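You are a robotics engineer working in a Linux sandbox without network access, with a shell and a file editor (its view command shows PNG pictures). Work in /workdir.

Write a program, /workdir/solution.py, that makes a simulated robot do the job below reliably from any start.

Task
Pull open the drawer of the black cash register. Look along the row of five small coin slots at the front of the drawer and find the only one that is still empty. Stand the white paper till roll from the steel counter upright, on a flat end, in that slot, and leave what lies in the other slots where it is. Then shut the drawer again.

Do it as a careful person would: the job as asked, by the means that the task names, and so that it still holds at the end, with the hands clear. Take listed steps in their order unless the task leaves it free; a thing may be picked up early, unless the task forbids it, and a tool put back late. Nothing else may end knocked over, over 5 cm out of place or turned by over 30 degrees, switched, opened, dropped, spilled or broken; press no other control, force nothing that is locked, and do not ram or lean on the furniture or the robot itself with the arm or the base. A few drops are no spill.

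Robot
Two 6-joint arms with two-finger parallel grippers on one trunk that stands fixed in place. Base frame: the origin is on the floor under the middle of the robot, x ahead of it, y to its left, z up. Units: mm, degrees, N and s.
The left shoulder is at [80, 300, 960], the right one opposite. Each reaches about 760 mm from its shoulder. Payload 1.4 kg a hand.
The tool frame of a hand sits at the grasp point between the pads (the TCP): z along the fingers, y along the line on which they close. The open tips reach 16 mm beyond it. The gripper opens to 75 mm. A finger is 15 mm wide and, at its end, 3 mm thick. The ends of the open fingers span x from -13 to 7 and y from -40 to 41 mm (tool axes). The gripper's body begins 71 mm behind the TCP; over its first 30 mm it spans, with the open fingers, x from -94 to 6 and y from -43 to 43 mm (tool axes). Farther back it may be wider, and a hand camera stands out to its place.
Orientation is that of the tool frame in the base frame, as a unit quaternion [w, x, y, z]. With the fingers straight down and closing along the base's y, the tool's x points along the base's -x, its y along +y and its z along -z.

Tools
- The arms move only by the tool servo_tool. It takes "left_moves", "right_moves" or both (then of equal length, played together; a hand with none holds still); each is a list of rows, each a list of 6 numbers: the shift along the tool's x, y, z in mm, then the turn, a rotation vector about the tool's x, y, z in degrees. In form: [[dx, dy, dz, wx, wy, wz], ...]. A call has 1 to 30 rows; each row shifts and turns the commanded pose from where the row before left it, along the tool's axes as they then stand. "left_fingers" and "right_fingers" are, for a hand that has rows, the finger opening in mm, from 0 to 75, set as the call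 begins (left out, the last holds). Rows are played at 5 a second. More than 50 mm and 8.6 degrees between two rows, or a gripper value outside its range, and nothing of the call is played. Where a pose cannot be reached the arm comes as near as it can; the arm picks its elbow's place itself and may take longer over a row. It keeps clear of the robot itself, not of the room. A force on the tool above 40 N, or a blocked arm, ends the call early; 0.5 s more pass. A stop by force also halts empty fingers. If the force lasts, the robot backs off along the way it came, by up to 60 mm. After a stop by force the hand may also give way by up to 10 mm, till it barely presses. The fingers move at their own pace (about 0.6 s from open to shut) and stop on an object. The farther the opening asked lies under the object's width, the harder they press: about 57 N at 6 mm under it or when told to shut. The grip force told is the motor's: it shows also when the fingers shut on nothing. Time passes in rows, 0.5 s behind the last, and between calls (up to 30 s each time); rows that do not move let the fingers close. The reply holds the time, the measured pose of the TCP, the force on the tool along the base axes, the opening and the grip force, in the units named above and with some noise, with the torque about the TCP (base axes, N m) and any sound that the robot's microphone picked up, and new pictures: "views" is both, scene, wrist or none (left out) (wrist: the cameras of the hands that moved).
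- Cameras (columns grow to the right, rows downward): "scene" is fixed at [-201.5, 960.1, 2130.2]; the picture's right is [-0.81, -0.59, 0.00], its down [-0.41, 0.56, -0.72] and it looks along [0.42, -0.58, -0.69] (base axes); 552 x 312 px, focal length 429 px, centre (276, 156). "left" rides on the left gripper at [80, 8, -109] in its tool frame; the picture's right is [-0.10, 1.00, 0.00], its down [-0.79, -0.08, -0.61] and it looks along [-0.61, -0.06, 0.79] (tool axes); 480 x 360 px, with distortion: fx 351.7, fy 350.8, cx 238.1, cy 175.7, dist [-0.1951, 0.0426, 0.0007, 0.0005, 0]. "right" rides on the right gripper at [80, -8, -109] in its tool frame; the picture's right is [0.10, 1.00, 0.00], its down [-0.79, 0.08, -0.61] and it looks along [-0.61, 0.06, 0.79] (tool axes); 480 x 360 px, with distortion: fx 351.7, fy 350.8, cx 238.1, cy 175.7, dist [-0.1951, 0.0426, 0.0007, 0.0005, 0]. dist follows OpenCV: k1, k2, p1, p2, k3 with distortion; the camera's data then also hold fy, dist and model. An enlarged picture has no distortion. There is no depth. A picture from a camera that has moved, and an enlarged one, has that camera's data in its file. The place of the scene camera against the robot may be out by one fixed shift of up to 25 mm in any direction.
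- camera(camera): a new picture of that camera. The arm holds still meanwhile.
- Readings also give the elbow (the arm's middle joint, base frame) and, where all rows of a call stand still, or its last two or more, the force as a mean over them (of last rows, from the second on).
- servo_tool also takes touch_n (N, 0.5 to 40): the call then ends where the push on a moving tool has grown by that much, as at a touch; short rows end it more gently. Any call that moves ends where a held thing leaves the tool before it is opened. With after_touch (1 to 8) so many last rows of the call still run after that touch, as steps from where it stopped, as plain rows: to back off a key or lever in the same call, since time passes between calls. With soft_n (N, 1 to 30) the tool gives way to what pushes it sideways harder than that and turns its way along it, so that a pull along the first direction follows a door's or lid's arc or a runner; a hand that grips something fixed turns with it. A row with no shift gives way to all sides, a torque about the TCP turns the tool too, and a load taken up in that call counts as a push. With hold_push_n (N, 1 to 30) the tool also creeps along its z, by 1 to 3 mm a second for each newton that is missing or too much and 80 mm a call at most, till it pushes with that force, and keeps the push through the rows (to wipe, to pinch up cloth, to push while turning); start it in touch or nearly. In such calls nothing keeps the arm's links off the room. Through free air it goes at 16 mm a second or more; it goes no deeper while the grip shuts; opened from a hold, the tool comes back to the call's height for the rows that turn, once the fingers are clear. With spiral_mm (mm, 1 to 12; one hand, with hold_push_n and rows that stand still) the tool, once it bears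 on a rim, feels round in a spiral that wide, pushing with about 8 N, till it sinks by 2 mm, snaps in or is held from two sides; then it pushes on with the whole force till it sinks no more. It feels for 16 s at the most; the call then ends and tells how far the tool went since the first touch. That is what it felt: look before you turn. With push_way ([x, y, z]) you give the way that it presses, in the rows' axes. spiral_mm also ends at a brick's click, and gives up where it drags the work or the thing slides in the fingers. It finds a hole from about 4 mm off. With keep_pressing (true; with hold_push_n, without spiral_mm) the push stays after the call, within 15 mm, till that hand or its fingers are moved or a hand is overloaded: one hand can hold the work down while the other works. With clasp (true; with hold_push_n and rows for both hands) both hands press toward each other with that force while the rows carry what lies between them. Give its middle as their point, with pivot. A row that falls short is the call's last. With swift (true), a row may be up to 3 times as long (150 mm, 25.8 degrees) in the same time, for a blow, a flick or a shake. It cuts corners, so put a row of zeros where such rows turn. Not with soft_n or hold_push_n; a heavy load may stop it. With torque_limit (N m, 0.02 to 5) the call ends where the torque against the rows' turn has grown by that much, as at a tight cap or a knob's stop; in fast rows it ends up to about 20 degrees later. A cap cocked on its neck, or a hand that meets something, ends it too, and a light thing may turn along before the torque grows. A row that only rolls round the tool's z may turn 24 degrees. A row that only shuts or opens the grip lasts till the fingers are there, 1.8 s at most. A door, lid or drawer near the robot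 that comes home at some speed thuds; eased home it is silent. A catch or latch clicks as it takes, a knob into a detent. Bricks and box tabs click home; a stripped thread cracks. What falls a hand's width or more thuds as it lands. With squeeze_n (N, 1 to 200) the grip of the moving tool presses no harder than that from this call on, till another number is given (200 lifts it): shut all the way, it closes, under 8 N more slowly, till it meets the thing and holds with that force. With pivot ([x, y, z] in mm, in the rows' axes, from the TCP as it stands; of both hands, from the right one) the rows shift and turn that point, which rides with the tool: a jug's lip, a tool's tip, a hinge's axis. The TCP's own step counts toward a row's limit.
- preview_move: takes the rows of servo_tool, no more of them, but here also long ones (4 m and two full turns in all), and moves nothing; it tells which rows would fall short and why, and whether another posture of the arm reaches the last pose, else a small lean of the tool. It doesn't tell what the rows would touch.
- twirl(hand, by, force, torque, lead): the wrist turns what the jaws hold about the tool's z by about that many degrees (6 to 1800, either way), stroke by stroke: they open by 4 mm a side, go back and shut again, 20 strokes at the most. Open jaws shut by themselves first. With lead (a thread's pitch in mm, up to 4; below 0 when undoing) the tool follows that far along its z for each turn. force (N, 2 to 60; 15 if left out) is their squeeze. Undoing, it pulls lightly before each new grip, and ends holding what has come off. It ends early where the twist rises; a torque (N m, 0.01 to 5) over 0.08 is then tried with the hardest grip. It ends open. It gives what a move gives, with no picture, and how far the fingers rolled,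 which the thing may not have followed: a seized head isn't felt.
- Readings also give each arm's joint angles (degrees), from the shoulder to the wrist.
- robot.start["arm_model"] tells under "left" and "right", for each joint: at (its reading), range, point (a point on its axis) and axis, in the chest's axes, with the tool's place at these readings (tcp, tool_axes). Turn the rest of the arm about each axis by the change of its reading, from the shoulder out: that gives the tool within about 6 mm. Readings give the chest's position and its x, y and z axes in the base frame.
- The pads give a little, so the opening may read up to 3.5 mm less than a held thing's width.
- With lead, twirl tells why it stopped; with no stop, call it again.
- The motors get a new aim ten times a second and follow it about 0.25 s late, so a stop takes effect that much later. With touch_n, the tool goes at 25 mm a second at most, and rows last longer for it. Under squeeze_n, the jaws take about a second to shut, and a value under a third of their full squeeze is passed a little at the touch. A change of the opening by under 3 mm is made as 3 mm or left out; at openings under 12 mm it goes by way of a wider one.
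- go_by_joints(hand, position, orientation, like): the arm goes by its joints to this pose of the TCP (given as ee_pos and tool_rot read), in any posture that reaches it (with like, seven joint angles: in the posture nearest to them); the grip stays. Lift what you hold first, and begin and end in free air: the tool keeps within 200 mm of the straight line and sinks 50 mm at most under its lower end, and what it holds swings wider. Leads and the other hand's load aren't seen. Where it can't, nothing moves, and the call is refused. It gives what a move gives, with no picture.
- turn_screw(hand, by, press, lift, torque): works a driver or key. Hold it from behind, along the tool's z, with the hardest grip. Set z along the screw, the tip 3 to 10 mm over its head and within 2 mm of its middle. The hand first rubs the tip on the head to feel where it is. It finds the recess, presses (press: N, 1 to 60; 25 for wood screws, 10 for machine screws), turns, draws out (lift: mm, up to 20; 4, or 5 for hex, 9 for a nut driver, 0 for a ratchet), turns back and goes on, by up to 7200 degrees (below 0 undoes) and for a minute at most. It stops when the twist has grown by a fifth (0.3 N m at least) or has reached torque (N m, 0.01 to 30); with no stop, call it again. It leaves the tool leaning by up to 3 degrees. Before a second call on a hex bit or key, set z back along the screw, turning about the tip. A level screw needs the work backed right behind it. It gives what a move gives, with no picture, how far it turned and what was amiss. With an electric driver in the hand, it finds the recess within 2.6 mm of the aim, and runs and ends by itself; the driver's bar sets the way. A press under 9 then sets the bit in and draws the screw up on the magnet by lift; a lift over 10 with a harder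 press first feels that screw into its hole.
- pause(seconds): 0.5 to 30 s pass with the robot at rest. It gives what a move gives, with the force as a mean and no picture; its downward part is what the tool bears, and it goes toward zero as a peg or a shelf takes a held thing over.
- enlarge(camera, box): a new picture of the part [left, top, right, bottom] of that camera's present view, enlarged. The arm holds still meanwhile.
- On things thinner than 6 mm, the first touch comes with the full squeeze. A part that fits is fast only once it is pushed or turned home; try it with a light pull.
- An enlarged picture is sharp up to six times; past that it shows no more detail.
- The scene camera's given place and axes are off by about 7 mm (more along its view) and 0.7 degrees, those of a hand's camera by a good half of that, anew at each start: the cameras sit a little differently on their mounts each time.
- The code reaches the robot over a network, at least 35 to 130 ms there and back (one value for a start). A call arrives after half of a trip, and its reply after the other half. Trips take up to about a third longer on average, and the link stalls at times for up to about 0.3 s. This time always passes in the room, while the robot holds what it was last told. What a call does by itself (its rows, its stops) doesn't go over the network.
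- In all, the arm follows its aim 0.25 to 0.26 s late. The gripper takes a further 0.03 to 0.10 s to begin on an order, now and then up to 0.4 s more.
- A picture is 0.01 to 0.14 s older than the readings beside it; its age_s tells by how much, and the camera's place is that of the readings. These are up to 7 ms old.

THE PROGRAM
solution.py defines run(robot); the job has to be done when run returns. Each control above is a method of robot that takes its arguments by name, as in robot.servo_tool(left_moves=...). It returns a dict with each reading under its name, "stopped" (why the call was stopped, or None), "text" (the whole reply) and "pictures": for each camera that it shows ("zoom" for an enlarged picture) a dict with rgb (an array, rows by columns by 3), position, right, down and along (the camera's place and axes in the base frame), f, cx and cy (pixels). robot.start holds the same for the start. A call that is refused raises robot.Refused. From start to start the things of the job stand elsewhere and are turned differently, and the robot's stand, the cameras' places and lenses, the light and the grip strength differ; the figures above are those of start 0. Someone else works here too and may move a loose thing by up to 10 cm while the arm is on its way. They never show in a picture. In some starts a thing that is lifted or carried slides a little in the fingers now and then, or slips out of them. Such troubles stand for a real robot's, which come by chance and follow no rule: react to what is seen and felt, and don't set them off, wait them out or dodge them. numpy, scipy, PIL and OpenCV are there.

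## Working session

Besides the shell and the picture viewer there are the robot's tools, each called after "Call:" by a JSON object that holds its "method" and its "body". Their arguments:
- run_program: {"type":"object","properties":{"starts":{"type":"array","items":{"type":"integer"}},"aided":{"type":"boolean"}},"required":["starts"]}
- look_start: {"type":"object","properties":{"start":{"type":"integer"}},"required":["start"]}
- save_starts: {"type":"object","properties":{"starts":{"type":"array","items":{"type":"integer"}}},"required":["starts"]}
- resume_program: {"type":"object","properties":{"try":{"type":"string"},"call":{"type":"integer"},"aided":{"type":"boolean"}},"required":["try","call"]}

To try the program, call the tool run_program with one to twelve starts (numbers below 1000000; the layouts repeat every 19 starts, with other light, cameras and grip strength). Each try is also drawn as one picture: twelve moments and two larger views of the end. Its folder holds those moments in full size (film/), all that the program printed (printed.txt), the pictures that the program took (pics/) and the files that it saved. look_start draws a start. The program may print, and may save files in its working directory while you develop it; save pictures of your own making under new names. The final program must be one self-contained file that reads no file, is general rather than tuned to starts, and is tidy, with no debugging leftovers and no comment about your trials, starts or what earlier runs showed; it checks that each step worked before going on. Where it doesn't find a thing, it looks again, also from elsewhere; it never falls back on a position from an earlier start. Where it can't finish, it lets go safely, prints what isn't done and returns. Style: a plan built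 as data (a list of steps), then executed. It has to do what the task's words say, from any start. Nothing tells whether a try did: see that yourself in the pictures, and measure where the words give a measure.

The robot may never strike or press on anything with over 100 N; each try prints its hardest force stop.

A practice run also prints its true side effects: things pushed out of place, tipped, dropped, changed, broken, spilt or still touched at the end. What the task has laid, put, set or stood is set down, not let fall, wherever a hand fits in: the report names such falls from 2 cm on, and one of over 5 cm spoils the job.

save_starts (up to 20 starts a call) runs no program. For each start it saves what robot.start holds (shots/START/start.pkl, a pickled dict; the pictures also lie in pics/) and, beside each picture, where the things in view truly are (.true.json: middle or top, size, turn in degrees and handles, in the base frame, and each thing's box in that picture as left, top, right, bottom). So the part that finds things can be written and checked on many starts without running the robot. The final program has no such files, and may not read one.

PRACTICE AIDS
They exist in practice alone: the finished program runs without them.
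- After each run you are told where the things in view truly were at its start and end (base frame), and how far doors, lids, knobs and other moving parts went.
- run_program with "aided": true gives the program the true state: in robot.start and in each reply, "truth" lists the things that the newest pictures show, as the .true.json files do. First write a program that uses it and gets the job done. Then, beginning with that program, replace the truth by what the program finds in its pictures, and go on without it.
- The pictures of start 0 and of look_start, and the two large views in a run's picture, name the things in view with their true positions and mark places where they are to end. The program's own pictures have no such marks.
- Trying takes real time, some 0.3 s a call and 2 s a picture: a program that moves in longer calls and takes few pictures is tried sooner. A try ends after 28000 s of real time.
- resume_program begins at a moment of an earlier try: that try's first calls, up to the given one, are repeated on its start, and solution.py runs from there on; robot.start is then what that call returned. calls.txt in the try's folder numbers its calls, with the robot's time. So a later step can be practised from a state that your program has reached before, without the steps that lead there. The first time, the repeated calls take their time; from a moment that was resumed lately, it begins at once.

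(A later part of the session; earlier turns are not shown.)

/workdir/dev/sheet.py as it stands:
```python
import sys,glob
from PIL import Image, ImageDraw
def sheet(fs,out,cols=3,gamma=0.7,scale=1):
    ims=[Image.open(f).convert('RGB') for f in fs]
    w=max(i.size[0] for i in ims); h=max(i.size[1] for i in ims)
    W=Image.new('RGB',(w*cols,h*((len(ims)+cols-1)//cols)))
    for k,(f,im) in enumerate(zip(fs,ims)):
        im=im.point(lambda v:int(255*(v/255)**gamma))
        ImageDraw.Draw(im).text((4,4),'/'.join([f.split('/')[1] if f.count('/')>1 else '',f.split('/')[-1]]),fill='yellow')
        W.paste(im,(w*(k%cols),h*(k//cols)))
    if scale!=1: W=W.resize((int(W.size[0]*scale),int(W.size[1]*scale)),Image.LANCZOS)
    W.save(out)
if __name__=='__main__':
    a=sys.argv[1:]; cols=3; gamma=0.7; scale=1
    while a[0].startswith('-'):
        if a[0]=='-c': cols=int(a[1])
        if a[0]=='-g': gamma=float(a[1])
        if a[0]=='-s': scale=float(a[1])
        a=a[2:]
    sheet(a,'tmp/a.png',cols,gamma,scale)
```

Call:
{"method": "run_program", "body": {"starts": [11,12,13,14,15,16,17,18], "aided": true}}

```text
start 11: the program ran to its end; ended at 36 s after 26 calls; force stops 1, the hardest at 40 N; side effects: none; picture: runs/009_start11/film.png
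truly, at the start (base frame, mm): cash register cash drawer middle [875.0, -100.0, 936.0], slid to 0.0 (shut 0.0, open 300.0); till roll middle [554.0, 225.0, 925.0], turned -84.0 degrees
truly, at the end (base frame, mm): cash register cash drawer middle [597.0, -100.0, 936.0], slid to 277.8 (shut 0.0, open 300.0); till roll middle [554.0, 225.0, 925.0], turned -84.0 degrees; second cash register coin slot top [515.0, -38.0, 923.0], turned -90.0 degrees; beer token middle [492.0, -100.0, 926.0], turned 0.0 degrees; beer token middle [492.0, 25.0, 926.0], turned 0.0 degrees; beer token middle [492.0, -162.0, 926.0], turned 0.0 degrees; beer token middle [492.0, -225.0, 926.0], turned 0.0 degrees; cash register one key middle [850.0, -75.0, 1061.0], slid to -0.0 (shut 0.0, open 2.0); cash register cash key middle [827.0, -219.0, 1054.0], slid to -0.0 (shut 0.0, open 2.0); cash register five key middle [873.0, -99.0, 1068.0], slid to -0.0 (shut 0.0, open 2.0); cash register void key middle [896.0, -219.0, 1076.0], slid to -0.0 (shut 0.0, open 2.0)
truly, parts that move: cash register cash drawer slides from 0 (shut) to 300 (open) mm: 0 at the start, 0 to 277.8 on the way, 277.8 at the end; cash register cash key slides from 0 (shut) to 2 (open) mm: -0 at the start, -0 to -0 on the way, -0 at the end; cash register one key slides from 0 (shut) to 2 (open) mm: -0 at the start, -0 to -0 on the way, -0 at the end; cash register five key slides from 0 (shut) to 2 (open) mm: -0 at the start, -0 to -0 on the way, -0 at the end; cash register void key slides from 0 (shut) to 2 (open) mm: -0 at the start, -0 to -0 on the way, -0 at the end
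0. -100.  950.] err [-9.6  1.7  6.7] rot [ 0.2 -0.1 -0.3] F [-3.6, -1.1, 0.3] open 55.8 0.1 q [17.9, 48.8, 0.0, 82.0, -25.2, 107.5, 95.0] stopped in row 2 (right hand): the force on the tool passed its limit at 40 N (the readings are from after the stop); the commanded pose is now the measured one
back right t 14.4 cmd [ 716. -100.  950.] err [-6.9  1.6  4.8] rot [ 0.  -0.  -0.2] F [6.0, 2.8, -0.6] open 56.2 0.0 q [17.9, 48.7, 0.0, 82.6, -25.6, 107.5, 95.0] None
grip right t 16.0 cmd [ 716. -100.  950.] err [-5.6  1.5  9.3] rot [-0.1 -1.3 -0.1] F [2.9, 2.2, -0.4] open 28.1 53.8 q [17.9, 48.7, 0.0, 82.7, -27.2, 107.5, 94.3] None
pull right t 20.4 cmd [ 436. -100.  950.] err [-4.   3.1  7.2] rot [-1.2 -1.3  0.1] F [6.1, 4.8, -0.4] open 27.7 54.3 q [37.2, 5.4, 0.0, 152.2, -50.5, 126.2, 99.0] None
{'name': 'cash register cash drawer', 'centre': [597.0, -100.0, 936.0], 'handles': [[428.0, -100.0, 956.0]], 'moves': 'slides', 'axis': [-1.0, 0.0, 0.0], 'now': 277.8, 'shut_open': [0.0, 300.0]}
open right t 22.4 cmd [ 436. -100.  950.] err [-4.   3.4  7. ] rot [-1.4 -1.4  0. ] F [-0.9, 0.1, 0.5] open 55.8 0.0 q [37.3, 5.5, 0.0, 152.2, -50.6, 126.4, 98.8] None
back right t 23.1 cmd [ 401. -100.  950.] err [-5.1  2.5  5.5] rot [-0.1 -0.4  0.2] F [2.8, 2.2, -0.4] open 55.8 0.0 q [42.0, -1.1, 0.0, 158.1, -47.7, 130.1, 102.6] None
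up right t 24.4 cmd [ 401. -100. 1050.] err [-6.8  1.2  1.7] rot [-0.   0.3 -0.1] F [-1.6, 0.1, -4.1] open 55.8 0.0 q [34.3, -22.0, 0.0, 136.7, 2.7, 111.9, 100.9] None
top right t 26.7 cmd [ 452.5 -101.5 1180.6] err [-9.8  1.3  5.8] rot [-0.1 -0.6 -0.1] F [-7.8, 0.9, -7.3] open 74.9 0.1 q [12.7, 14.8, 0.0, 55.6, 78.6, 63.7, 111.4] None
park right t 30.1 cmd [ 395.1 -389.7 1053.9] err [-7.4  1.3  3.6] rot [ 0.5  0.2 -0.1] F [-0.4, 0.7, -2.0] open 74.9 0.2 q [-15.3, -1.1, 0.0, 90.1, 61.5, 89.5, 0.0] None
up left t 31.8 cmd [ 370.  300. 1030.] err [ 1.1  1.7 -3.9] rot [0.3 0.3 0.1] F [0.1, 0.8, -3.1] open 74.9 0.1 q [-0.1, 0.6, 0.0, 93.3, 66.3, 90.3, -0.2] None
rollview left t 32.9 cmd [ 380.  300. 1120.] err [-0.2  1.   0.7] rot [ 0.2 -0.1  0.2] F [0.9, -1.9, 0.6] open 74.9 0.1 q [-0.5, 5.2, 0.0, 66.4, 83.3, 88.0, -4.9] None
hover left t 35.4 cmd [ 484.  -18. 1080.] err [ 0.5  3.1 -6.8] rot [0.9 1.5 0.7] F [0.9, -0.4, 0.1] open 74.9 0.0 q [36.6, 44.9, 0.0, 24.5, 72.4, 90.3, 0.6] None
hover left t 36.4 cmd [ 514.  -38. 1040.] err [-2.   3.1  6.6] rot [-0.1 -0.2  0.7] F [-2.7, 2.2, 0.2] open 74.9 0.0 q [36.6, 52.7, 0.0, 17.7, 69.3, 90.4, 0.5] None

start 12: the program ran to its end; ended at 36 s after 26 calls; force stops 2, the hardest at 40 N; side effects: none; picture: runs/009_start12/film.png
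truly, at the start (base frame, mm): cash register cash drawer middle [825.0, -50.0, 936.0], slid to 0.0 (shut 0.0, open 300.0); till roll middle [467.0, 249.0, 925.0], turned 49.0 degrees; cash register cash key middle [777.0, -169.0, 1054.0], slid to -0.0 (shut 0.0, open 2.0)
truly, at the end (base frame, mm): cash register cash drawer middle [825.0, -50.0, 936.0], slid to -0.0 (shut 0.0, open 300.0); till roll middle [467.0, 249.0, 925.0], turned 49.0 degrees; second cash register coin slot top [743.0, 12.0, 923.0], turned -90.0 degrees; cash register one key middle [800.0, -25.0, 1061.0], slid to -0.0 (shut 0.0, open 2.0); beer token middle [762.0, -50.0, 926.0], turned 0.0 degrees; cash register five key middle [823.0, -49.0, 1068.0], slid to -0.0 (shut 0.0, open 2.0); beer token middle [762.0, -112.0, 926.0], turned 0.0 degrees; cash register cash key middle [777.0, -169.0, 1054.0], slid to -0.0 (shut 0.0, open 2.0); round tray middle [880.0, 400.0, 912.0], turned 0.0 degrees; beer token middle [762.0, -175.0, 926.0], turned 0.0 degrees
truly, parts that move: cash register cash drawer slides from 0 (shut) to 300 (open) mm: 0 at the start, 0 to 0 on the way, -0 at the end; cash register cash key slides from 0 (shut) to 2 (open) mm: -0 at the start, -0 to -0 on the way, -0 at the end; cash register one key slides from 0 (shut) to 2 (open) mm: -0 at the start, -0 to -0 on the way, -0 at the end; cash register void key slides from 0 (shut) to 2 (open) mm: -0 at the start, -0 to -0 on the way, -0 at the end; cash register five key slides from 0 (shut) to 2 (open) mm: -0 at the start, -0 to -0 on the way, -0 at the end
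0 N (the readings are from after the stop); the commanded pose is now the measured one
touch right t 13.8 cmd [670. -50. 950.] err [-44.6   2.8   2.1] rot [-0.3  1.3 -0.7] F [-20.0, -7.2, 3.1] open 55.8 0.0 q [27.5, 37.7, 0.0, 101.6, -30.9, 117.0, 98.2] None
back right t 14.6 cmd [666. -50. 950.] err [-40.8   2.9   2.5] rot [-0.3  1.3 -0.7] F [-11.8, -3.8, 2.7] open 55.8 0.1 q [27.5, 37.6, 0.0, 101.6, -30.9, 117.1, 98.2] None
grip right t 16.4 cmd [666. -50. 950.] err [-38.1   4.2   4.2] rot [-0.2  0.8 -0.4] F [-1.3, -0.1, 0.4] open 0.0 34.0 q [27.4, 38.1, 0.0, 100.9, -31.2, 116.7, 98.0] None
pull right t 20.4 cmd [411. -50. 950.] err [-33.7   4.3   6.2] rot [-0.3  1.  -0. ] F [3.8, 3.1, -2.0] open 0.0 33.5 q [53.3, 2.1, 0.0, 150.3, -36.8, 140.5, 110.0] None
{'name': 'cash register cash drawer', 'centre': [825.0, -50.0, 936.0], 'handles': [[656.0, -50.0, 956.0]], 'moves': 'slides', 'axis': [-1.0, 0.0, 0.0], 'now': -0.0, 'shut_open': [0.0, 300.0]}
open right t 22.2 cmd [411. -50. 950.] err [-33.7   4.1   6. ] rot [-0.5  1.  -0.1] F [2.2, 2.2, -0.3] open 56.4 0.0 q [53.2, 2.1, 0.0, 150.4, -36.8, 140.4, 110.0] None
back right t 23.0 cmd [376. -50. 950.] err [-34.    4.4   5.7] rot [-0.2  1.1  0. ] F [4.3, 2.3, -1.2] open 56.4 0.1 q [59.9, -2.7, 0.0, 153.5, -31.0, 146.2, 115.3] None
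up right t 24.2 cmd [ 376.  -50. 1050.] err [-33.8   4.    1. ] rot [-0.8  1.1 -0. ] F [-0.1, -0.1, -3.7] open 56.4 0.0 q [52.5, -21.4, 0.0, 134.2, 11.1, 127.5, 111.6] None
top right t 26.6 cmd [ 553.   -54.6 1167.4] err [-37.6  19.3   4.4] rot [-6.2 -5.6  2.2] F [-3.8, -2.2, -4.8] open 74.9 0.0 q [20.5, 28.4, 0.0, 43.6, 66.8, 72.3, 115.2] None
park right t 30.1 cmd [ 395.3 -389.8 1054.1] err [-25.2  11.5  22.4] rot [-4.7 -3.   0.7] F [4.5, -0.5, 3.4] open 74.9 0.0 q [-11.8, -8.2, 0.0, 93.8, 60.4, 94.6, 0.1] None
up left t 31.7 cmd [ 305.6  300.  1030. ] err [-1.1  0.4 -3.8] rot [-0.   0.5  0.1] F [-2.3, 1.5, -3.6] open 74.9 0.0 q [-0.1, -13.4, 0.0, 105.6, 68.4, 90.0, 0.0] None
rollview left t 32.9 cmd [ 380.  300. 1120.] err [-1.8 -0.3 -0.8] rot [ 0.1 -0.2  0.1] F [-6.2, -0.4, -7.1] open 74.9 0.1 q [-0.3, 4.6, 0.0, 67.5, 82.8, 87.9, -4.9] None
hover left t 34.5 cmd [ 712.   32. 1080.] err [-201.5  164.    24.9] rot [ 2.   8.5 11. ] F [4.4, 0.2, 2.1] open 74.9 0.1 q [12.9, 39.6, 0.0, 21.9, 87.2, 90.0, 1.2] None
hover left t 35.6 cmd [ 742.   12. 1040.] err [-204.7  171.    18.6] rot [ 2.   8.6 11. ] F [-2.9, -0.7, -1.8] open 74.9 0.0 q [13.7, 37.9, 0.0, 37.8, 73.1, 90.4, 1.9] None

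start 13: the program ran to its end; ended at 35 s after 26 calls; force stops 0; side effects: none; picture: runs/009_start13/film.png
truly, at the start (base frame, mm): cash register cash drawer middle [825.0, -150.0, 936.0], slid to 0.0 (shut 0.0, open 300.0); till roll middle [478.0, 211.0, 925.0], turned 126.0 degrees; cash register cash key middle [777.0, -269.0, 1054.0], slid to -0.0 (shut 0.0, open 2.0)
truly, at the end (base frame, mm): cash register cash drawer middle [581.0, -150.0, 936.0], slid to 244.0 (shut 0.0, open 300.0); till roll middle [478.0, 211.0, 925.0], turned 126.0 degrees; second cash register coin slot top [498.0, -88.0, 923.0], turned -90.0 degrees; beer token middle [498.0, -25.0, 926.0], turned 0.0 degrees; beer token middle [498.0, -150.0, 926.0], turned 0.0 degrees; beer token middle [498.0, -212.0, 926.0], turned 0.0 degrees; beer token middle [498.0, -275.0, 926.0], turned 0.0 degrees; cash register one key middle [800.0, -125.0, 1061.0], slid to -0.0 (shut 0.0, open 2.0); cash register five key middle [823.0, -149.0, 1068.0], slid to -0.0 (shut 0.0, open 2.0); cash register cash key middle [777.0, -269.0, 1054.0], slid to -0.0 (shut 0.0, open 2.0); cash register void key middle [846.0, -269.0, 1076.0], slid to -0.0 (shut 0.0, open 2.0)
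truly, parts that move: cash register cash drawer slides from 0 (shut) to 300 (open) mm: 0 at the start, 0 to 244 on the way, 244 at the end; cash register cash key slides from 0 (shut) to 2 (open) mm: -0 at the start, -0 to -0 on the way, -0 at the end; cash register one key slides from 0 (shut) to 2 (open) mm: -0 at the start, -0 to -0 on the way, -0 at the end; cash register five key slides from 0 (shut) to 2 (open) mm: -0 at the start, -0 to -0 on the way, -0 at the end; cash register void key slides from 0 (shut) to 2 (open) mm: -0 at the start, -0 to -0 on the way, -0 at the end
  4.7] rot [ 0.5 -0.4  0.1] F [-12.4, -2.3, 1.9] open 56.0 0.0 q [13.6, 37.4, 0.0, 104.0, -36.5, 103.1, 94.0] None
touch right t 13.2 cmd [ 670. -150.  950.] err [-9.2  0.5  4.5] rot [ 0.5 -0.   0.2] F [-29.8, -5.3, 3.5] open 55.7 0.1 q [13.5, 37.5, 0.0, 103.6, -35.7, 102.8, 94.0] None
back right t 14.0 cmd [ 666. -150.  950.] err [-5.5  0.5  4.9] rot [ 0.5 -0.1  0.1] F [-17.0, -3.9, 2.4] open 55.7 0.0 q [13.5, 37.4, 0.0, 103.7, -35.8, 102.8, 94.0] None
grip right t 15.5 cmd [ 666. -150.  950.] err [-3.1  1.   9.9] rot [ 0.2 -1.2  0.3] F [-12.8, -2.8, 2.0] open 28.5 49.8 q [13.5, 37.6, 0.0, 103.2, -36.6, 102.8, 93.4] None
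pull right t 19.5 cmd [ 411. -150.  950.] err [ 5.9  2.  10. ] rot [-0.2 -2.5  0.3] F [5.1, 0.4, -0.2] open 27.8 46.5 q [28.9, -1.9, 0.0, 162.1, -56.2, 118.0, 96.4] None
{'name': 'cash register cash drawer', 'centre': [581.0, -150.0, 936.0], 'handles': [[412.0, -150.0, 956.0]], 'moves': 'slides', 'axis': [-1.0, 0.0, 0.0], 'now': 244.0, 'shut_open': [0.0, 300.0]}
open right t 21.1 cmd [ 411. -150.  950.] err [ 2.3  2.1 -0.4] rot [-0.2 -0.4  0.1] F [2.5, 0.1, -0.6] open 55.7 0.0 q [29.2, -1.9, 0.0, 162.4, -53.9, 118.1, 97.8] None
back right t 21.9 cmd [ 376. -150.  950.] err [ 3.8  2.  -0.8] rot [ 0.1 -0.4  0.2] F [3.4, 1.5, -2.5] open 55.7 0.0 q [34.0, -9.3, 0.0, 168.3, -51.5, 122.5, 99.7] None
up right t 23.0 cmd [ 376. -150. 1050.] err [-0.5  2.  -6.4] rot [-0.2  0.4 -0.2] F [-0.6, 1.8, -5.0] open 55.7 0.1 q [25.4, -32.7, 0.0, 144.3, 4.7, 104.1, 96.8] None
top right t 25.4 cmd [ 444.8 -151.5 1180.7] err [-3.3 -0.6 -0.8] rot [-0.6 -0.3  0.1] F [-6.4, 1.5, -7.0] open 74.9 0.0 q [4.0, 13.8, 0.0, 57.5, 82.5, 59.7, 102.4] None
park right t 28.8 cmd [ 395.4 -389.7 1054. ] err [ 0.6  4.1 -2.2] rot [0.6 0.5 0.2] F [5.3, -2.0, 4.6] open 74.9 0.1 q [-14.4, 0.4, 0.0, 90.0, 60.3, 89.9, 0.6] None
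up left t 30.4 cmd [ 305.3  300.  1030. ] err [ 2.5  1.9 -4.9] rot [ 0.2  0.5 -0.1] F [2.1, 0.9, -2.3] open 74.9 0.0 q [-0.2, -12.8, 0.0, 105.3, 67.9, 90.2, -0.4] None
rollview left t 31.6 cmd [ 380.  300. 1120.] err [-0.9 -0.1  0.2] rot [ 0.2 -0.1  0.5] F [1.8, -0.2, 2.4] open 74.9 0.0 q [-0.4, 5.0, 0.0, 66.7, 83.2, 88.1, -4.5] None
hover left t 34.2 cmd [ 468.  -68. 1080.] err [-7.7 23.9 -0.3] rot [0.4 1.4 2.2] F [1.1, -0.8, 0.6] open 74.9 0.0 q [40.7, 47.6, 0.0, 17.8, 76.1, 90.4, 1.4] None
hover left t 35.2 cmd [ 498.  -88. 1040.] err [-13.4  23.2  16.8] rot [-1.  -0.6  1.9] F [-3.0, 1.9, 1.1] open 74.9 0.0 q [40.8, 52.7, 0.0, 15.4, 70.8, 90.5, 1.1] None

start 14: the program ran to its end; ended at 38 s after 26 calls; force stops 0; side effects: none; picture: runs/009_start14/film.png
truly, at the start (base frame, mm): cash register cash drawer middle [875.0, -100.0, 936.0], slid to 0.0 (shut 0.0, open 300.0); till roll middle [569.0, 320.0, 925.0], turned 4.0 degrees
truly, at the end (base frame, mm): cash register cash drawer middle [604.0, -100.0, 936.0], slid to 271.2 (shut 0.0, open 300.0); till roll middle [569.0, 320.0, 925.0], turned 4.0 degrees; beer token middle [498.0, 25.0, 926.0], turned 0.0 degrees; beer token middle [498.0, -100.0, 926.0], turned 0.0 degrees; beer token middle [498.0, -162.0, 926.0], turned 0.0 degrees; beer token middle [498.0, -225.0, 926.0], turned 0.0 degrees; cash register one key middle [850.0, -75.0, 1061.0], slid to -0.0 (shut 0.0, open 2.0); cash register five key middle [873.0, -99.0, 1068.0], slid to -0.0 (shut 0.0, open 2.0); cash register cash key middle [827.0, -219.0, 1054.0], slid to -0.0 (shut 0.0, open 2.0); cash register void key middle [896.0, -219.0, 1076.0], slid to -0.0 (shut 0.0, open 2.0)
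truly, parts that move: cash register cash drawer slides from 0 (shut) to 300 (open) mm: 0 at the start, 0 to 271.2 on the way, 271.2 at the end; cash register cash key slides from 0 (shut) to 2 (open) mm: -0 at the start, -0 to -0 on the way, -0 at the end; cash register one key slides from 0 (shut) to 2 (open) mm: -0 at the start, -0 to -0 on the way, -0 at the end; cash register five key slides from 0 (shut) to 2 (open) mm: -0 at the start, -0 to -0 on the way, -0 at the end; cash register void key slides from 0 (shut) to 2 (open) mm: -0 at the start, -0 to -0 on the way, -0 at the end
 [-1.8  1.3  7.2] rot [ 0.5 -0.7 -0.1] F [-6.1, -1.9, 0.1] open 55.9 0.1 q [17.8, 48.8, 0.0, 82.6, -26.5, 107.3, 95.1] None
touch right t 14.2 cmd [ 720. -100.  950.] err [-6.6  1.1  6.1] rot [ 0.4 -0.1 -0.2] F [-29.8, -7.3, 2.2] open 55.7 0.0 q [17.7, 49.5, 0.0, 81.0, -24.8, 107.2, 95.1] None
back right t 15.1 cmd [ 716. -100.  950.] err [-2.7  1.1  6.9] rot [ 0.3 -0.3 -0.4] F [-8.8, -1.7, 2.2] open 55.9 0.0 q [17.8, 49.3, 0.0, 81.2, -25.1, 107.5, 95.1] None
grip right t 16.8 cmd [ 716. -100.  950.] err [-0.9  2.1 12. ] rot [ 2.4 -0.9 -0.2] F [-9.8, -3.0, 1.5] open 29.2 48.9 q [17.6, 49.5, 0.0, 80.8, -25.5, 106.7, 96.8] None
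pull right t 21.3 cmd [ 436. -100.  950.] err [ 6.1  4.8 11.3] rot [ 4.5 -2.   0.2] F [4.0, 0.7, -0.9] open 27.6 51.2 q [35.5, 7.6, 0.0, 151.3, -53.5, 123.2, 103.2] None
{'name': 'cash register cash drawer', 'centre': [604.0, -100.0, 936.0], 'handles': [[435.0, -100.0, 956.0]], 'moves': 'slides', 'axis': [-1.0, 0.0, 0.0], 'now': 271.2, 'shut_open': [0.0, 300.0]}
open right t 23.1 cmd [ 436. -100.  950.] err [ 3.2  1.  -0.2] rot [ 0.7 -0.2 -0. ] F [2.7, 0.2, -1.8] open 55.7 0.0 q [35.6, 7.5, 0.0, 151.5, -51.1, 124.1, 101.2] None
back right t 24.0 cmd [ 401. -100.  950.] err [4.8 1.6 0.4] rot [ 0.1 -0.3  0.1] F [4.6, 2.3, -3.6] open 55.7 0.1 q [40.4, 2.0, 0.0, 157.1, -50.2, 128.6, 102.3] None
up right t 25.3 cmd [ 401. -100. 1050.] err [ 0.5  0.1 -6.4] rot [-0.2  0.4  0. ] F [-1.1, 0.7, -2.4] open 55.7 0.0 q [33.0, -20.2, 0.0, 137.4, 0.1, 110.7, 100.3] None
top right t 27.6 cmd [ 456.2 -101.6 1180.5] err [-0.4 -0.3  0.2] rot [-0.4 -0.8  0.2] F [-7.1, -1.0, -7.0] open 74.8 0.0 q [12.1, 17.5, 0.0, 53.4, 78.5, 63.5, 110.5] None
park right t 31.0 cmd [ 395.3 -389.8 1053.9] err [ 2.4  1.9 -2.6] rot [0.8 0.7 0.1] F [4.3, -0.4, 1.9] open 74.8 0.1 q [-14.8, 1.0, 0.0, 89.3, 60.4, 89.6, 0.4] None
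up left t 33.0 cmd [ 370.  300. 1030.] err [-0.3  0.4 -4.4] rot [-0.2  0.7  0.1] F [1.8, 0.0, -1.7] open 75.0 0.0 q [-0.2, 0.7, 0.0, 93.3, 66.7, 89.8, -0.1] None
rollview left t 34.2 cmd [ 380.  300. 1120.] err [-1.9  0.8  0.6] rot [ 0.2 -0.3  0.4] F [-5.4, -0.9, -6.3] open 75.0 0.1 q [-0.5, 4.6, 0.0, 67.3, 82.9, 87.9, -4.8] None
hover left t 36.7 cmd [ 491.  -18. 1080.] err [1.7 2.7 0.8] rot [-0.2 -0.   0.6] F [-2.2, 2.5, 0.1] open 75.0 0.0 q [36.1, 48.9, 0.0, 15.7, 75.3, 90.2, 0.4] None
hover left t 37.8 cmd [ 521.  -38. 1040.] err [-12.4  10.5  17.1] rot [-0.3 -0.1  0.4] F [0.0, -0.7, 0.6] open 75.0 0.0 q [36.2, 52.4, 0.0, 15.6, 71.7, 90.2, 0.4] None

start 15: the program ran to its end; ended at 36 s after 26 calls; force stops 0; side effects: none; picture: runs/009_start15/film.png
truly, at the start (base frame, mm): cash register cash drawer middle [875.0, -100.0, 936.0], slid to 0.0 (shut 0.0, open 300.0); till roll middle [631.0, 282.0, 925.0], turned 0.0 degrees
truly, at the end (base frame, mm): cash register cash drawer middle [598.0, -100.0, 936.0], slid to 277.0 (shut 0.0, open 300.0); till roll middle [631.0, 282.0, 925.0], turned 0.0 degrees; second cash register coin slot top [516.0, -38.0, 923.0], turned -90.0 degrees; beer token middle [494.0, -100.0, 926.0], turned 0.0 degrees; beer token middle [494.0, -162.0, 926.0], turned 0.0 degrees; beer token middle [494.0, -225.0, 926.0], turned 0.0 degrees; cash register one key middle [850.0, -75.0, 1061.0], slid to -0.0 (shut 0.0, open 2.0); cash register cash key middle [827.0, -219.0, 1054.0], slid to -0.0 (shut 0.0, open 2.0); cash register five key middle [873.0, -99.0, 1068.0], slid to -0.0 (shut 0.0, open 2.0); cash register void key middle [896.0, -219.0, 1076.0], slid to -0.0 (shut 0.0, open 2.0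)
truly, parts that move: cash register cash drawer slides from 0 (shut) to 300 (open) mm: 0 at the start, 0 to 277 on the way, 277 at the end; cash register cash key slides from 0 (shut) to 2 (open) mm: -0 at the start, -0 to -0 on the way, -0 at the end; cash register one key slides from 0 (shut) to 2 (open) mm: -0 at the start, -0 to -0 on the way, -0 at the end; cash register five key slides from 0 (shut) to 2 (open) mm: -0 at the start, -0 to -0 on the way, -0 at the end; cash register void key slides from 0 (shut) to 2 (open) mm: -0 at the start, -0 to -0 on the way, -0 at the end
-100.  950.] err [-2.5  2.   6.3] rot [ 0.5 -0.6  0.1] F [-11.2, -2.8, 1.9] open 56.1 0.0 q [17.9, 48.8, 0.0, 82.8, -26.6, 107.3, 95.0] None
touch right t 13.4 cmd [ 720. -100.  950.] err [-1.5  1.6  6.6] rot [ 0.5 -0.6  0.1] F [-7.5, -1.0, 1.0] open 56.1 0.0 q [17.6, 50.6, 0.0, 79.4, -25.0, 106.9, 94.9] None
back right t 14.2 cmd [ 716. -100.  950.] err [1.3 1.6 4.8] rot [ 0.4 -0.6  0. ] F [3.0, 2.0, -0.2] open 56.1 0.4 q [17.6, 50.5, 0.0, 79.9, -25.2, 106.9, 94.9] None
grip right t 15.8 cmd [ 716. -100.  950.] err [ 2.6  1.9 10.3] rot [ 0.8 -1.9 -0.1] F [2.0, 0.9, 0.6] open 42.9 53.4 q [17.6, 50.5, 0.0, 79.9, -26.7, 107.1, 94.9] None
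pull right t 20.1 cmd [ 436. -100.  950.] err [5.5 4.7 8.9] rot [ 0.  -2.4 -0. ] F [5.7, 6.2, -0.1] open 42.2 50.6 q [36.2, 7.8, 0.0, 151.0, -53.3, 125.2, 98.9] None
{'name': 'cash register cash drawer', 'centre': [598.0, -100.0, 936.0], 'handles': [[429.0, -100.0, 956.0]], 'moves': 'slides', 'axis': [-1.0, 0.0, 0.0], 'now': 277.0, 'shut_open': [0.0, 300.0]}
open right t 21.7 cmd [ 436. -100.  950.] err [2.2 2.5 1.7] rot [ 0.  -0.9  0.3] F [1.0, 2.4, -2.1] open 56.4 0.1 q [36.0, 7.5, 0.0, 151.6, -51.8, 124.5, 100.0] None
back right t 22.5 cmd [ 401. -100.  950.] err [ 4.1 -0.2  1.8] rot [ 0.2 -0.6  0.1] F [4.4, 1.1, -0.7] open 56.4 0.1 q [40.1, 1.5, 0.0, 157.5, -50.4, 128.4, 102.0] None
up right t 23.7 cmd [ 401. -100. 1050.] err [ 1.4  0.5 -5.2] rot [0.1 0.2 0.2] F [0.1, 0.7, -4.7] open 56.4 0.1 q [32.8, -20.1, 0.0, 137.5, -0.5, 110.4, 100.2] None
top right t 25.9 cmd [ 453.3 -101.5 1180.6] err [-1.3  0.8  0. ] rot [-0.1 -0.7  0.4] F [-6.8, 0.0, -7.2] open 74.9 0.1 q [12.3, 16.5, 0.0, 54.8, 78.0, 63.3, 110.7] None
park right t 29.5 cmd [ 395.3 -389.7 1053.9] err [ 1.4  0.4 -1.8] rot [0.4 0.1 0.1] F [-1.4, 2.2, -2.4] open 74.9 0.0 q [-15.1, 0.5, 0.0, 89.9, 60.0, 89.5, 0.0] None
up left t 31.1 cmd [ 370.  300. 1030.] err [ 0.3  1.2 -4.7] rot [0.  0.7 0. ] F [-3.4, -0.3, -3.9] open 74.9 0.2 q [-0.3, 0.8, 0.0, 93.1, 66.7, 89.9, -0.2] None
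rollview left t 32.2 cmd [ 380.  300. 1120.] err [-0.8  0.4 -0.8] rot [-0.1 -0.1  0.5] F [-6.3, -0.1, -6.8] open 74.9 0.0 q [-0.6, 4.9, 0.0, 67.2, 82.9, 87.9, -4.6] None
hover left t 34.7 cmd [ 485.  -18. 1080.] err [1.3 2.9 5.9] rot [-0.6 -0.5  0.6] F [-9.4, 6.9, -6.1] open 74.9 0.1 q [36.5, 42.1, 0.0, 27.7, 69.4, 90.3, 0.6] None
hover left t 35.7 cmd [ 515.  -38. 1040.] err [-0.2  1.6  2.6] rot [-0.1 -0.3  0.5] F [-3.7, 1.5, 0.2] open 74.9 0.0 q [36.5, 53.5, 0.0, 17.4, 68.8, 90.3, 0.3] None

start 16: the program ran to its end; ended at 36 s after 26 calls; force stops 2, the hardest at 50 N; side effects: none; picture: runs/009_start16/film.png
truly, at the start (base frame, mm): cash register cash drawer middle [875.0, -100.0, 936.0], slid to 0.0 (shut 0.0, open 300.0); till roll middle [640.0, 258.0, 925.0], turned 4.0 degrees
truly, at the end (base frame, mm): cash register cash drawer middle [875.0, -100.0, 936.0], slid to -0.0 (shut 0.0, open 300.0); till roll middle [640.0, 258.0, 925.0], turned 4.0 degrees; cash register one key middle [850.0, -75.0, 1061.0], slid to -0.0 (shut 0.0, open 2.0); cash register five key middle [873.0, -99.0, 1068.0], slid to -0.0 (shut 0.0, open 2.0)
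truly, parts that move: cash register cash drawer slides from 0 (shut) to 300 (open) mm: 0 at the start, 0 to 0 on the way, -0 at the end; cash register cash key slides from 0 (shut) to 2 (open) mm: -0 at the start, -0 to -0 on the way, -0 at the end; cash register one key slides from 0 (shut) to 2 (open) mm: -0 at the start, -0 to -0 on the way, -0 at the end; cash register five key slides from 0 (shut) to 2 (open) mm: -0 at the start, -0 to -0 on the way, -0 at the end; cash register void key slides from 0 (shut) to 2 (open) mm: -0 at the start, -0 to -0 on the way, -0 at the end
adings are from after the stop); the commanded pose is now the measured one
touch right t 13.3 cmd [ 720. -100.  950.] err [-46.    0.2   5.8] rot [-0.4  2.4 -0.5] F [-23.8, -6.9, 3.4] open 55.7 0.0 q [19.1, 41.4, 0.0, 93.1, -26.1, 108.9, 95.7] None
back right t 14.2 cmd [ 716. -100.  950.] err [-42.1   0.3   6.2] rot [-0.4  2.4 -0.6] F [-15.3, -4.2, 3.9] open 55.7 0.1 q [19.2, 41.3, 0.0, 93.1, -26.0, 108.9, 95.7] None
grip right t 16.1 cmd [ 716. -100.  950.] err [-39.2   1.2  12.6] rot [ 0.2  1.  -0.6] F [-4.3, -0.4, 1.7] open 0.0 45.3 q [19.2, 41.5, 0.0, 92.6, -27.2, 108.9, 95.8] None
pull right t 20.6 cmd [ 436. -100.  950.] err [-33.    3.8  12.6] rot [-0.1  1.3 -0.2] F [2.9, 0.8, -0.2] open 0.0 45.5 q [41.2, -3.1, 0.0, 154.8, -40.4, 129.5, 103.8] None
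{'name': 'cash register cash drawer', 'centre': [875.0, -100.0, 936.0], 'handles': [[706.0, -100.0, 956.0]], 'moves': 'slides', 'axis': [-1.0, 0.0, 0.0], 'now': -0.0, 'shut_open': [0.0, 300.0]}
open right t 22.4 cmd [ 436. -100.  950.] err [-34.    2.9  11. ] rot [-0.3  1.5 -0.1] F [2.3, 1.8, -2.5] open 56.2 0.1 q [41.2, -3.2, 0.0, 155.1, -40.4, 129.4, 103.8] None
back right t 23.2 cmd [ 401. -100.  950.] err [-33.7   4.2  14.4] rot [-0.1  1.4 -0. ] F [4.7, 2.8, -2.0] open 56.2 0.1 q [47.3, -10.4, 0.0, 159.3, -35.5, 134.9, 106.9] None
up right t 24.4 cmd [ 401. -100. 1050.] err [-33.4   2.8   7.4] rot [-0.5  1.6 -0.7] F [-0.6, 0.8, -2.7] open 56.2 0.1 q [38.9, -26.9, 0.0, 136.7, 10.1, 116.2, 104.1] None
top right t 27.0 cmd [ 574.2 -102.7 1164.2] err [-31.5   1.2  12. ] rot [-0.3  0.6 -0.2] F [-6.5, -0.9, -4.3] open 75.0 0.0 q [9.8, 31.7, 0.0, 38.6, 71.3, 62.1, 114.8] None
park right t 30.5 cmd [ 395.4 -389.8 1053.8] err [-34.5   5.6  12.3] rot [ 0.2  1.8 -0.5] F [4.0, -1.2, 3.6] open 75.0 0.0 q [-15.5, -5.0, 0.0, 91.3, 65.6, 90.1, -0.2] None
up left t 32.2 cmd [ 370.  300. 1030.] err [-0.3 -1.2 -4.7] rot [-0.1  0.5 -0.4] F [-1.4, -1.1, -2.7] open 75.0 0.0 q [0.2, 0.5, 0.0, 93.5, 66.5, 89.9, -0.1] None
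rollview left t 33.4 cmd [ 380.  300. 1120.] err [-0.8 -0.1  1.2] rot [ 0.3 -0.3  0. ] F [0.2, 0.2, 1.0] open 75.0 0.0 q [-0.3, 5.0, 0.0, 66.6, 83.2, 88.0, -4.9] None
hover left t 35.0 cmd [ 762.  -18. 1080.] err [-260.2  215.1   28.4] rot [ 2.3  9.2 13.1] F [-4.8, 1.3, -3.3] open 75.0 0.1 q [13.0, 38.2, 0.0, 23.1, 88.1, 90.2, 1.6] None
hover left t 36.0 cmd [ 792.  -38. 1040.] err [-261.3  222.5   22.4] rot [ 2.3  9.5 12.9] F [5.3, -1.0, 3.8] open 75.0 0.1 q [13.7, 37.4, 0.0, 37.3, 74.9, 90.3, 2.1] None

start 17: the program ran to its end; ended at 35 s after 26 calls; force stops 3, the hardest at 82 N; side effects: none; picture: runs/009_start17/film.png
truly, at the start (base frame, mm): cash register cash drawer middle [925.0, -100.0, 936.0], slid to 0.0 (shut 0.0, open 300.0); till roll middle [569.0, 252.0, 925.0], turned -3.0 degrees
truly, at the end (base frame, mm): cash register cash drawer middle [925.0, -100.0, 936.0], slid to -0.0 (shut 0.0, open 300.0); till roll middle [569.0, 252.0, 925.0], turned -3.0 degrees
truly, parts that move: cash register cash drawer slides from 0 (shut) to 300 (open) mm: 0 at the start, 0 to 0 on the way, -0 at the end; cash register cash key slides from 0 (shut) to 2 (open) mm: -0 at the start, -0 to -0 on the way, -0 at the end; cash register one key slides from 0 (shut) to 2 (open) mm: -0 at the start, -0 to -0 on the way, -0 at the end; cash register five key slides from 0 (shut) to 2 (open) mm: -0 at the start, -0 to -0 on the way, -0 at the end; cash register void key slides from 0 (shut) to 2 (open) mm: -0 at the start, -0 to -0 on the way, -0 at the end
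[-2.4  7.  -0.4] F [5.3, 1.6, 1.3] open 56.0 0.1 q [17.9, 48.5, 0.0, 72.6, -7.9, 107.8, 94.8] stopped in row 2 (right hand): the force on the tool passed its limit at 40 N (the readings are from after the stop); the commanded pose is now the measured one
back right t 14.4 cmd [ 766. -100.  950.] err [-51.1   3.1  17.1] rot [-2.   5.8 -0.4] F [7.0, 1.9, 0.0] open 55.9 0.1 q [18.0, 48.4, 0.0, 74.0, -10.5, 107.8, 94.8] None
grip right t 16.2 cmd [ 766. -100.  950.] err [-51.7   2.9  15.1] rot [-2.   6.  -0.4] F [4.3, 1.7, -0.4] open 0.0 37.5 q [18.0, 48.4, 0.0, 74.2, -10.5, 107.8, 94.8] None
pull right t 20.6 cmd [ 486. -100.  950.] err [-47.9   4.8  45.5] rot [-2.3  6.1 -0.2] F [4.3, 1.9, -1.1] open 0.0 37.9 q [36.2, -5.2, 0.0, 141.0, -19.9, 124.3, 102.8] None
{'name': 'cash register cash drawer', 'centre': [925.0, -100.0, 936.0], 'handles': [[756.0, -100.0, 956.0]], 'moves': 'slides', 'axis': [-1.0, 0.0, 0.0], 'now': -0.0, 'shut_open': [0.0, 300.0]}
open right t 22.4 cmd [ 486. -100.  950.] err [-48.6   4.3  44.2] rot [-2.2  6.2 -0.2] F [3.1, 0.7, -0.1] open 55.9 0.1 q [36.2, -5.3, 0.0, 141.3, -20.0, 124.2, 103.0] None
back right t 23.2 cmd [ 451. -100.  950.] err [-46.8   5.5  51.1] rot [-1.9  5.9 -0.2] F [4.5, 1.3, -0.7] open 55.9 0.0 q [40.8, -12.4, 0.0, 145.2, -15.9, 128.3, 105.5] None
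up right t 24.4 cmd [ 451. -100. 1050.] err [-40.3   7.5  47.8] rot [-1.8  6.1 -0.4] F [-0.3, 1.2, -2.2] open 55.9 0.1 q [33.1, -16.2, 0.0, 117.3, 22.6, 110.3, 102.1] None
top right t 26.5 cmd [ 593.2 -103.  1160.3] err [-43.5  36.7  29.7] rot [-14.1  -8.    0.5] F [-3.8, -1.4, -2.1] open 74.9 0.0 q [17.7, 39.5, 0.0, 19.3, 76.8, 78.4, 111.0] None
park right t 30.0 cmd [ 395.2 -389.7 1054. ] err [-31.4  17.3  72.1] rot [-13.6  -6.4   0.4] F [3.5, 0.2, 4.9] open 74.9 0.1 q [-5.5, -10.2, 0.0, 86.3, 65.1, 105.2, 0.5] None
up left t 31.7 cmd [ 370.  300. 1030.] err [ 1.8 -1.4 -5.4] rot [ 0.2  0.3 -0.2] F [4.9, 0.3, 1.4] open 75.0 0.0 q [0.3, 0.8, 0.0, 93.4, 66.1, 90.2, 0.1] None
rollview left t 32.9 cmd [ 380.  300. 1120.] err [-1.2  0.6 -0.8] rot [0.2 0.1 0.4] F [-7.0, -1.8, -8.0] open 75.0 0.1 q [-0.5, 5.0, 0.0, 67.1, 83.1, 88.0, -4.8] None
hover left t 34.3 cmd [ 812.  -18. 1080.] err [-317.7  234.5   23.8] rot [ 3.  11.6 13.1] F [1.2, 0.1, 0.5] open 75.0 0.0 q [10.7, 36.5, 0.0, 26.7, 88.9, 89.8, 0.7] None
hover left t 35.3 cmd [ 842.  -38. 1040.] err [-321.8  242.    24.8] rot [ 2.6 10.2 13.1] F [0.9, 1.0, 0.8] open 75.0 0.1 q [11.7, 33.6, 0.0, 42.9, 74.0, 90.3, 1.6] None

start 18: the program ran to its end; ended at 36 s after 26 calls; force stops 0; side effects: none; picture: runs/009_start18/film.png
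truly, at the start (base frame, mm): cash register cash drawer middle [875.0, -100.0, 936.0], slid to 0.0 (shut 0.0, open 300.0); till roll middle [605.0, 196.0, 925.0], turned -151.0 degrees
truly, at the end (base frame, mm): cash register cash drawer middle [605.0, -100.0, 936.0], slid to 269.8 (shut 0.0, open 300.0); till roll middle [605.0, 196.0, 925.0], turned -151.0 degrees; beer token middle [500.0, 25.0, 926.0], turned 0.0 degrees; beer token middle [500.0, -100.0, 926.0], turned 0.0 degrees; beer token middle [500.0, -162.0, 926.0], turned 0.0 degrees; beer token middle [500.0, -225.0, 926.0], turned 0.0 degrees; cash register one key middle [850.0, -75.0, 1061.0], slid to -0.0 (shut 0.0, open 2.0); cash register cash key middle [827.0, -219.0, 1054.0], slid to -0.0 (shut 0.0, open 2.0); cash register five key middle [873.0, -99.0, 1068.0], slid to -0.0 (shut 0.0, open 2.0); cash register void key middle [896.0, -219.0, 1076.0], slid to -0.0 (shut 0.0, open 2.0)
truly, parts that move: cash register cash drawer slides from 0 (shut) to 300 (open) mm: 0 at the start, 0 to 269.8 on the way, 269.8 at the end; cash register cash key slides from 0 (shut) to 2 (open) mm: -0 at the start, -0 to -0 on the way, -0 at the end; cash register one key slides from 0 (shut) to 2 (open) mm: -0 at the start, -0 to -0 on the way, -0 at the end; cash register five key slides from 0 (shut) to 2 (open) mm: -0 at the start, -0 to -0 on the way, -0 at the end; cash register void key slides from 0 (shut) to 2 (open) mm: -0 at the start, -0 to -0 on the way, -0 at the end
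 err [-0.8  0.8  6.5] rot [ 0.5 -0.7 -0.4] F [-7.6, -1.3, 2.2] open 55.9 0.0 q [17.8, 49.1, 0.0, 82.2, -26.3, 107.5, 95.1] None
touch right t 13.1 cmd [ 720. -100.  950.] err [-6.8  0.8  6. ] rot [ 0.3 -0.2 -0.4] F [-29.7, -8.8, 3.3] open 55.8 0.2 q [17.8, 49.4, 0.0, 81.2, -25.1, 107.5, 95.1] None
back right t 13.8 cmd [ 716. -100.  950.] err [-3.2  0.8  6.4] rot [ 0.3 -0.2 -0.4] F [-18.6, -4.7, 2.4] open 55.8 0.0 q [17.8, 49.3, 0.0, 81.4, -25.1, 107.5, 95.1] None
grip right t 15.8 cmd [ 716. -100.  950.] err [-2.2  1.5  8.9] rot [ 0.5 -0.7 -0.4] F [-9.7, -2.6, 0.6] open 28.4 52.9 q [17.8, 49.4, 0.0, 81.1, -25.5, 107.4, 95.1] None
pull right t 20.1 cmd [ 436. -100.  950.] err [6.1 2.6 7.6] rot [ 0.4 -2.1  0.1] F [4.4, 1.5, -0.2] open 27.7 53.4 q [35.7, 7.8, 0.0, 151.2, -53.3, 124.5, 99.5] None
{'name': 'cash register cash drawer', 'centre': [605.0, -100.0, 936.0], 'handles': [[436.0, -100.0, 956.0]], 'moves': 'slides', 'axis': [-1.0, 0.0, 0.0], 'now': 269.8, 'shut_open': [0.0, 300.0]}
open right t 22.1 cmd [ 436. -100.  950.] err [4.6 1.1 0.1] rot [-0.6 -0.6  0.1] F [3.6, 2.2, -3.5] open 55.8 0.1 q [35.6, 7.8, 0.0, 151.2, -51.4, 124.4, 99.6] None
back right t 22.9 cmd [ 401. -100.  950.] err [4.5 1.8 1.8] rot [-0.1 -0.3  0.4] F [3.7, 2.2, -2.5] open 55.8 0.0 q [40.3, 1.4, 0.0, 157.0, -49.6, 128.3, 101.8] None
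up right t 24.0 cmd [ 401. -100. 1050.] err [ 1.   1.1 -5.3] rot [ 0.   0.4 -0.3] F [0.6, -0.4, -3.0] open 55.8 0.0 q [33.3, -20.0, 0.0, 137.1, 0.3, 111.2, 100.7] None
top right t 26.2 cmd [ 456.7 -101.6 1180.7] err [-0.7 -0.8  0.2] rot [-0.6 -0.7  0.1] F [-6.2, -0.5, -5.4] open 74.6 0.1 q [12.0, 17.6, 0.0, 53.0, 78.8, 63.7, 110.3] None
park right t 29.6 cmd [ 395.2 -389.8 1054. ] err [ 1.8  3.5 -2.7] rot [0.6 0.8 0.2] F [6.0, -0.1, 3.6] open 74.6 0.0 q [-14.5, 0.9, 0.0, 89.4, 60.6, 89.7, 0.5] None
up left t 31.1 cmd [ 370.  300. 1030.] err [ 0.3  0.6 -4.5] rot [ 0.2  0.5 -0.2] F [-3.2, 0.3, -3.8] open 75.0 0.0 q [-0.1, 0.7, 0.0, 93.2, 66.6, 90.1, -0.2] None
rollview left t 32.2 cmd [ 380.  300. 1120.] err [-1.6 -1.1  1.1] rot [ 0.  -0.1  0.2] F [-5.5, -0.5, -6.2] open 75.0 0.1 q [-0.3, 5.0, 0.0, 66.6, 83.4, 87.8, -4.7] None
hover left t 34.6 cmd [ 492.  -18. 1080.] err [-1.4  2.9  5.4] rot [-0.4 -0.3  0.4] F [-3.2, 1.3, -0.5] open 75.0 0.1 q [36.2, 47.5, 0.0, 17.4, 74.6, 90.2, 0.4] None
hover left t 35.6 cmd [ 522.  -38. 1040.] err [-12.5   9.6  10.7] rot [0.3 0.3 0.3] F [-1.7, 1.2, -0.6] open 75.0 0.1 q [36.2, 53.0, 0.0, 15.8, 71.6, 90.2, 0.2] None
```

```bash
cd /workdir; ls runs/008_start2/pics/*.png | sed 's/.*pics.//' | tr '\n' ' '; python3 dev/sheet.py -c 4 -s 0.8 $(for s in 008_start2 008_start3 008_start4 008_start5 008_start6 008_start8 009_start15 009_start17; do ls runs/$s/pics/*_right.png | sed -n '3p;4p'; done)
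```

```text
000_left.png 000_right.png 000_scene.png 001_zoom.png 002_zoom.png 004_right.png 006_zoom.png 008_right.png 014_right.png 015_right.png 017_right.png 022_right.png 025_zoom.png 026_zoom.png 027_zoom.png 029_left.png 030_left.png 031_left.png 
```

View /workdir/tmp/a.png

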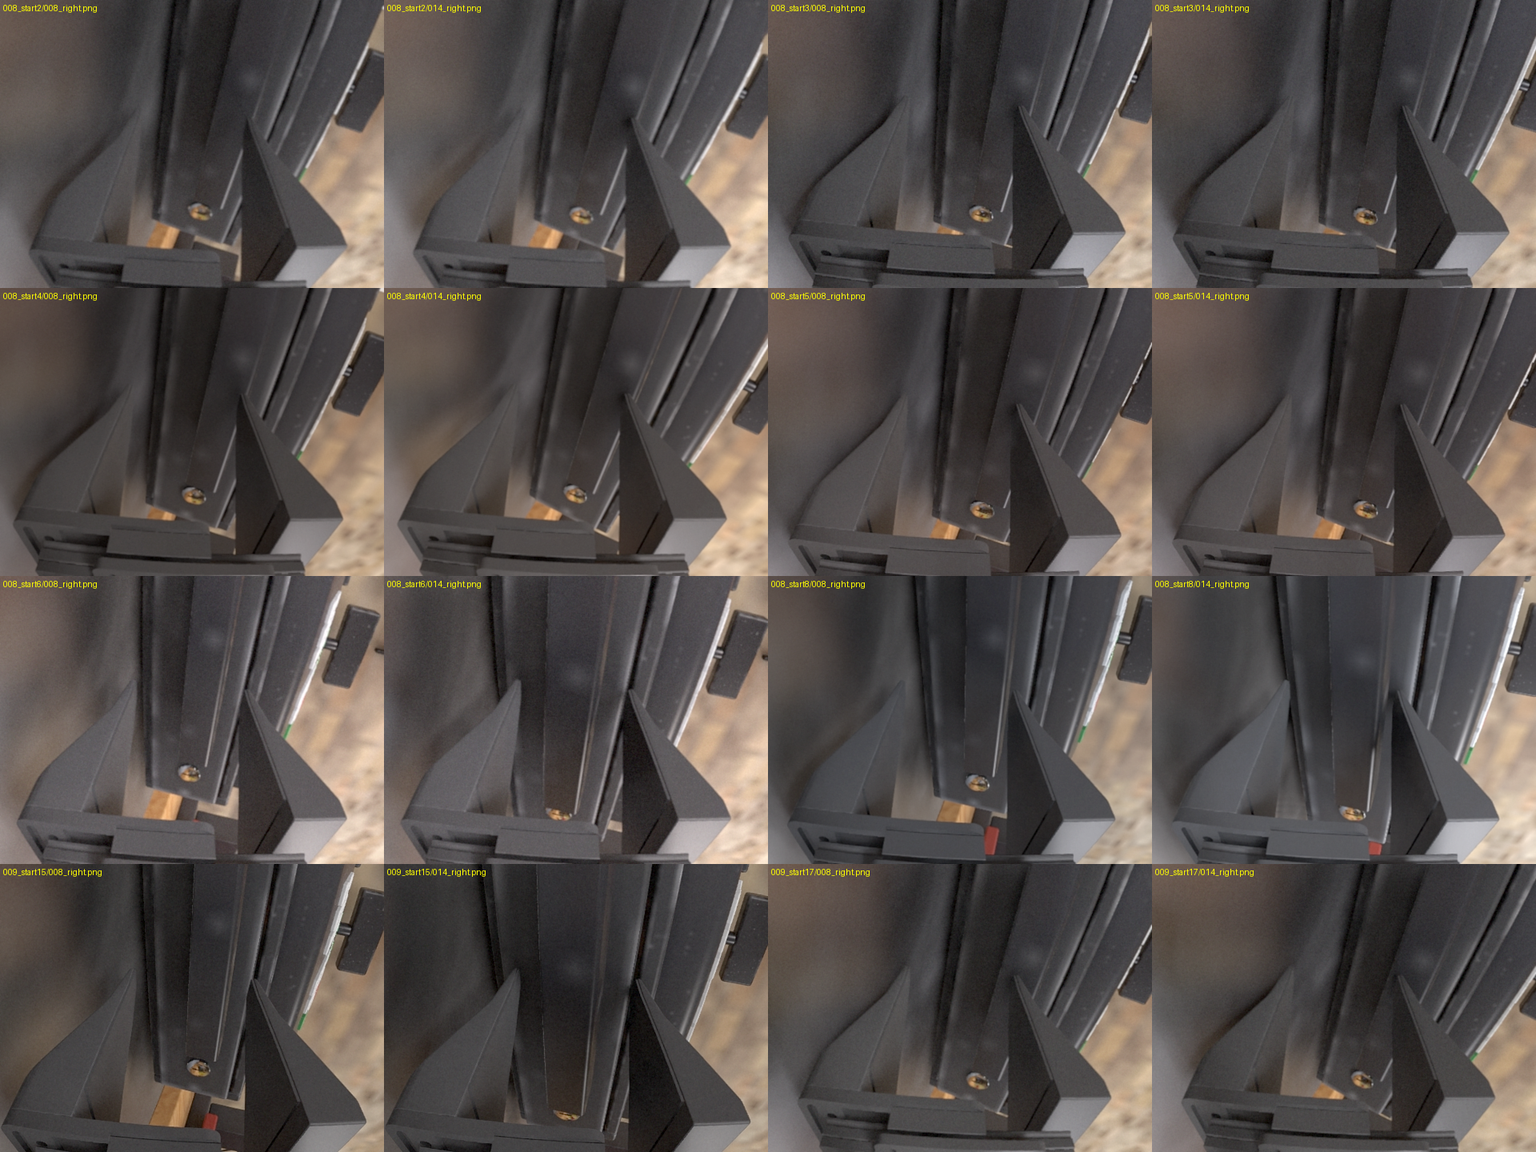

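```bash
cd /workdir; python3 dev/sheet.py -c 3 -g 0.55 -s 1.1 $(for s in 008_start6 008_start8 009_start11 009_start13 009_start14; do ls runs/$s/pics/*_zoom.png | sed -n '4,6p'; done)
```

```text
(no output)
```

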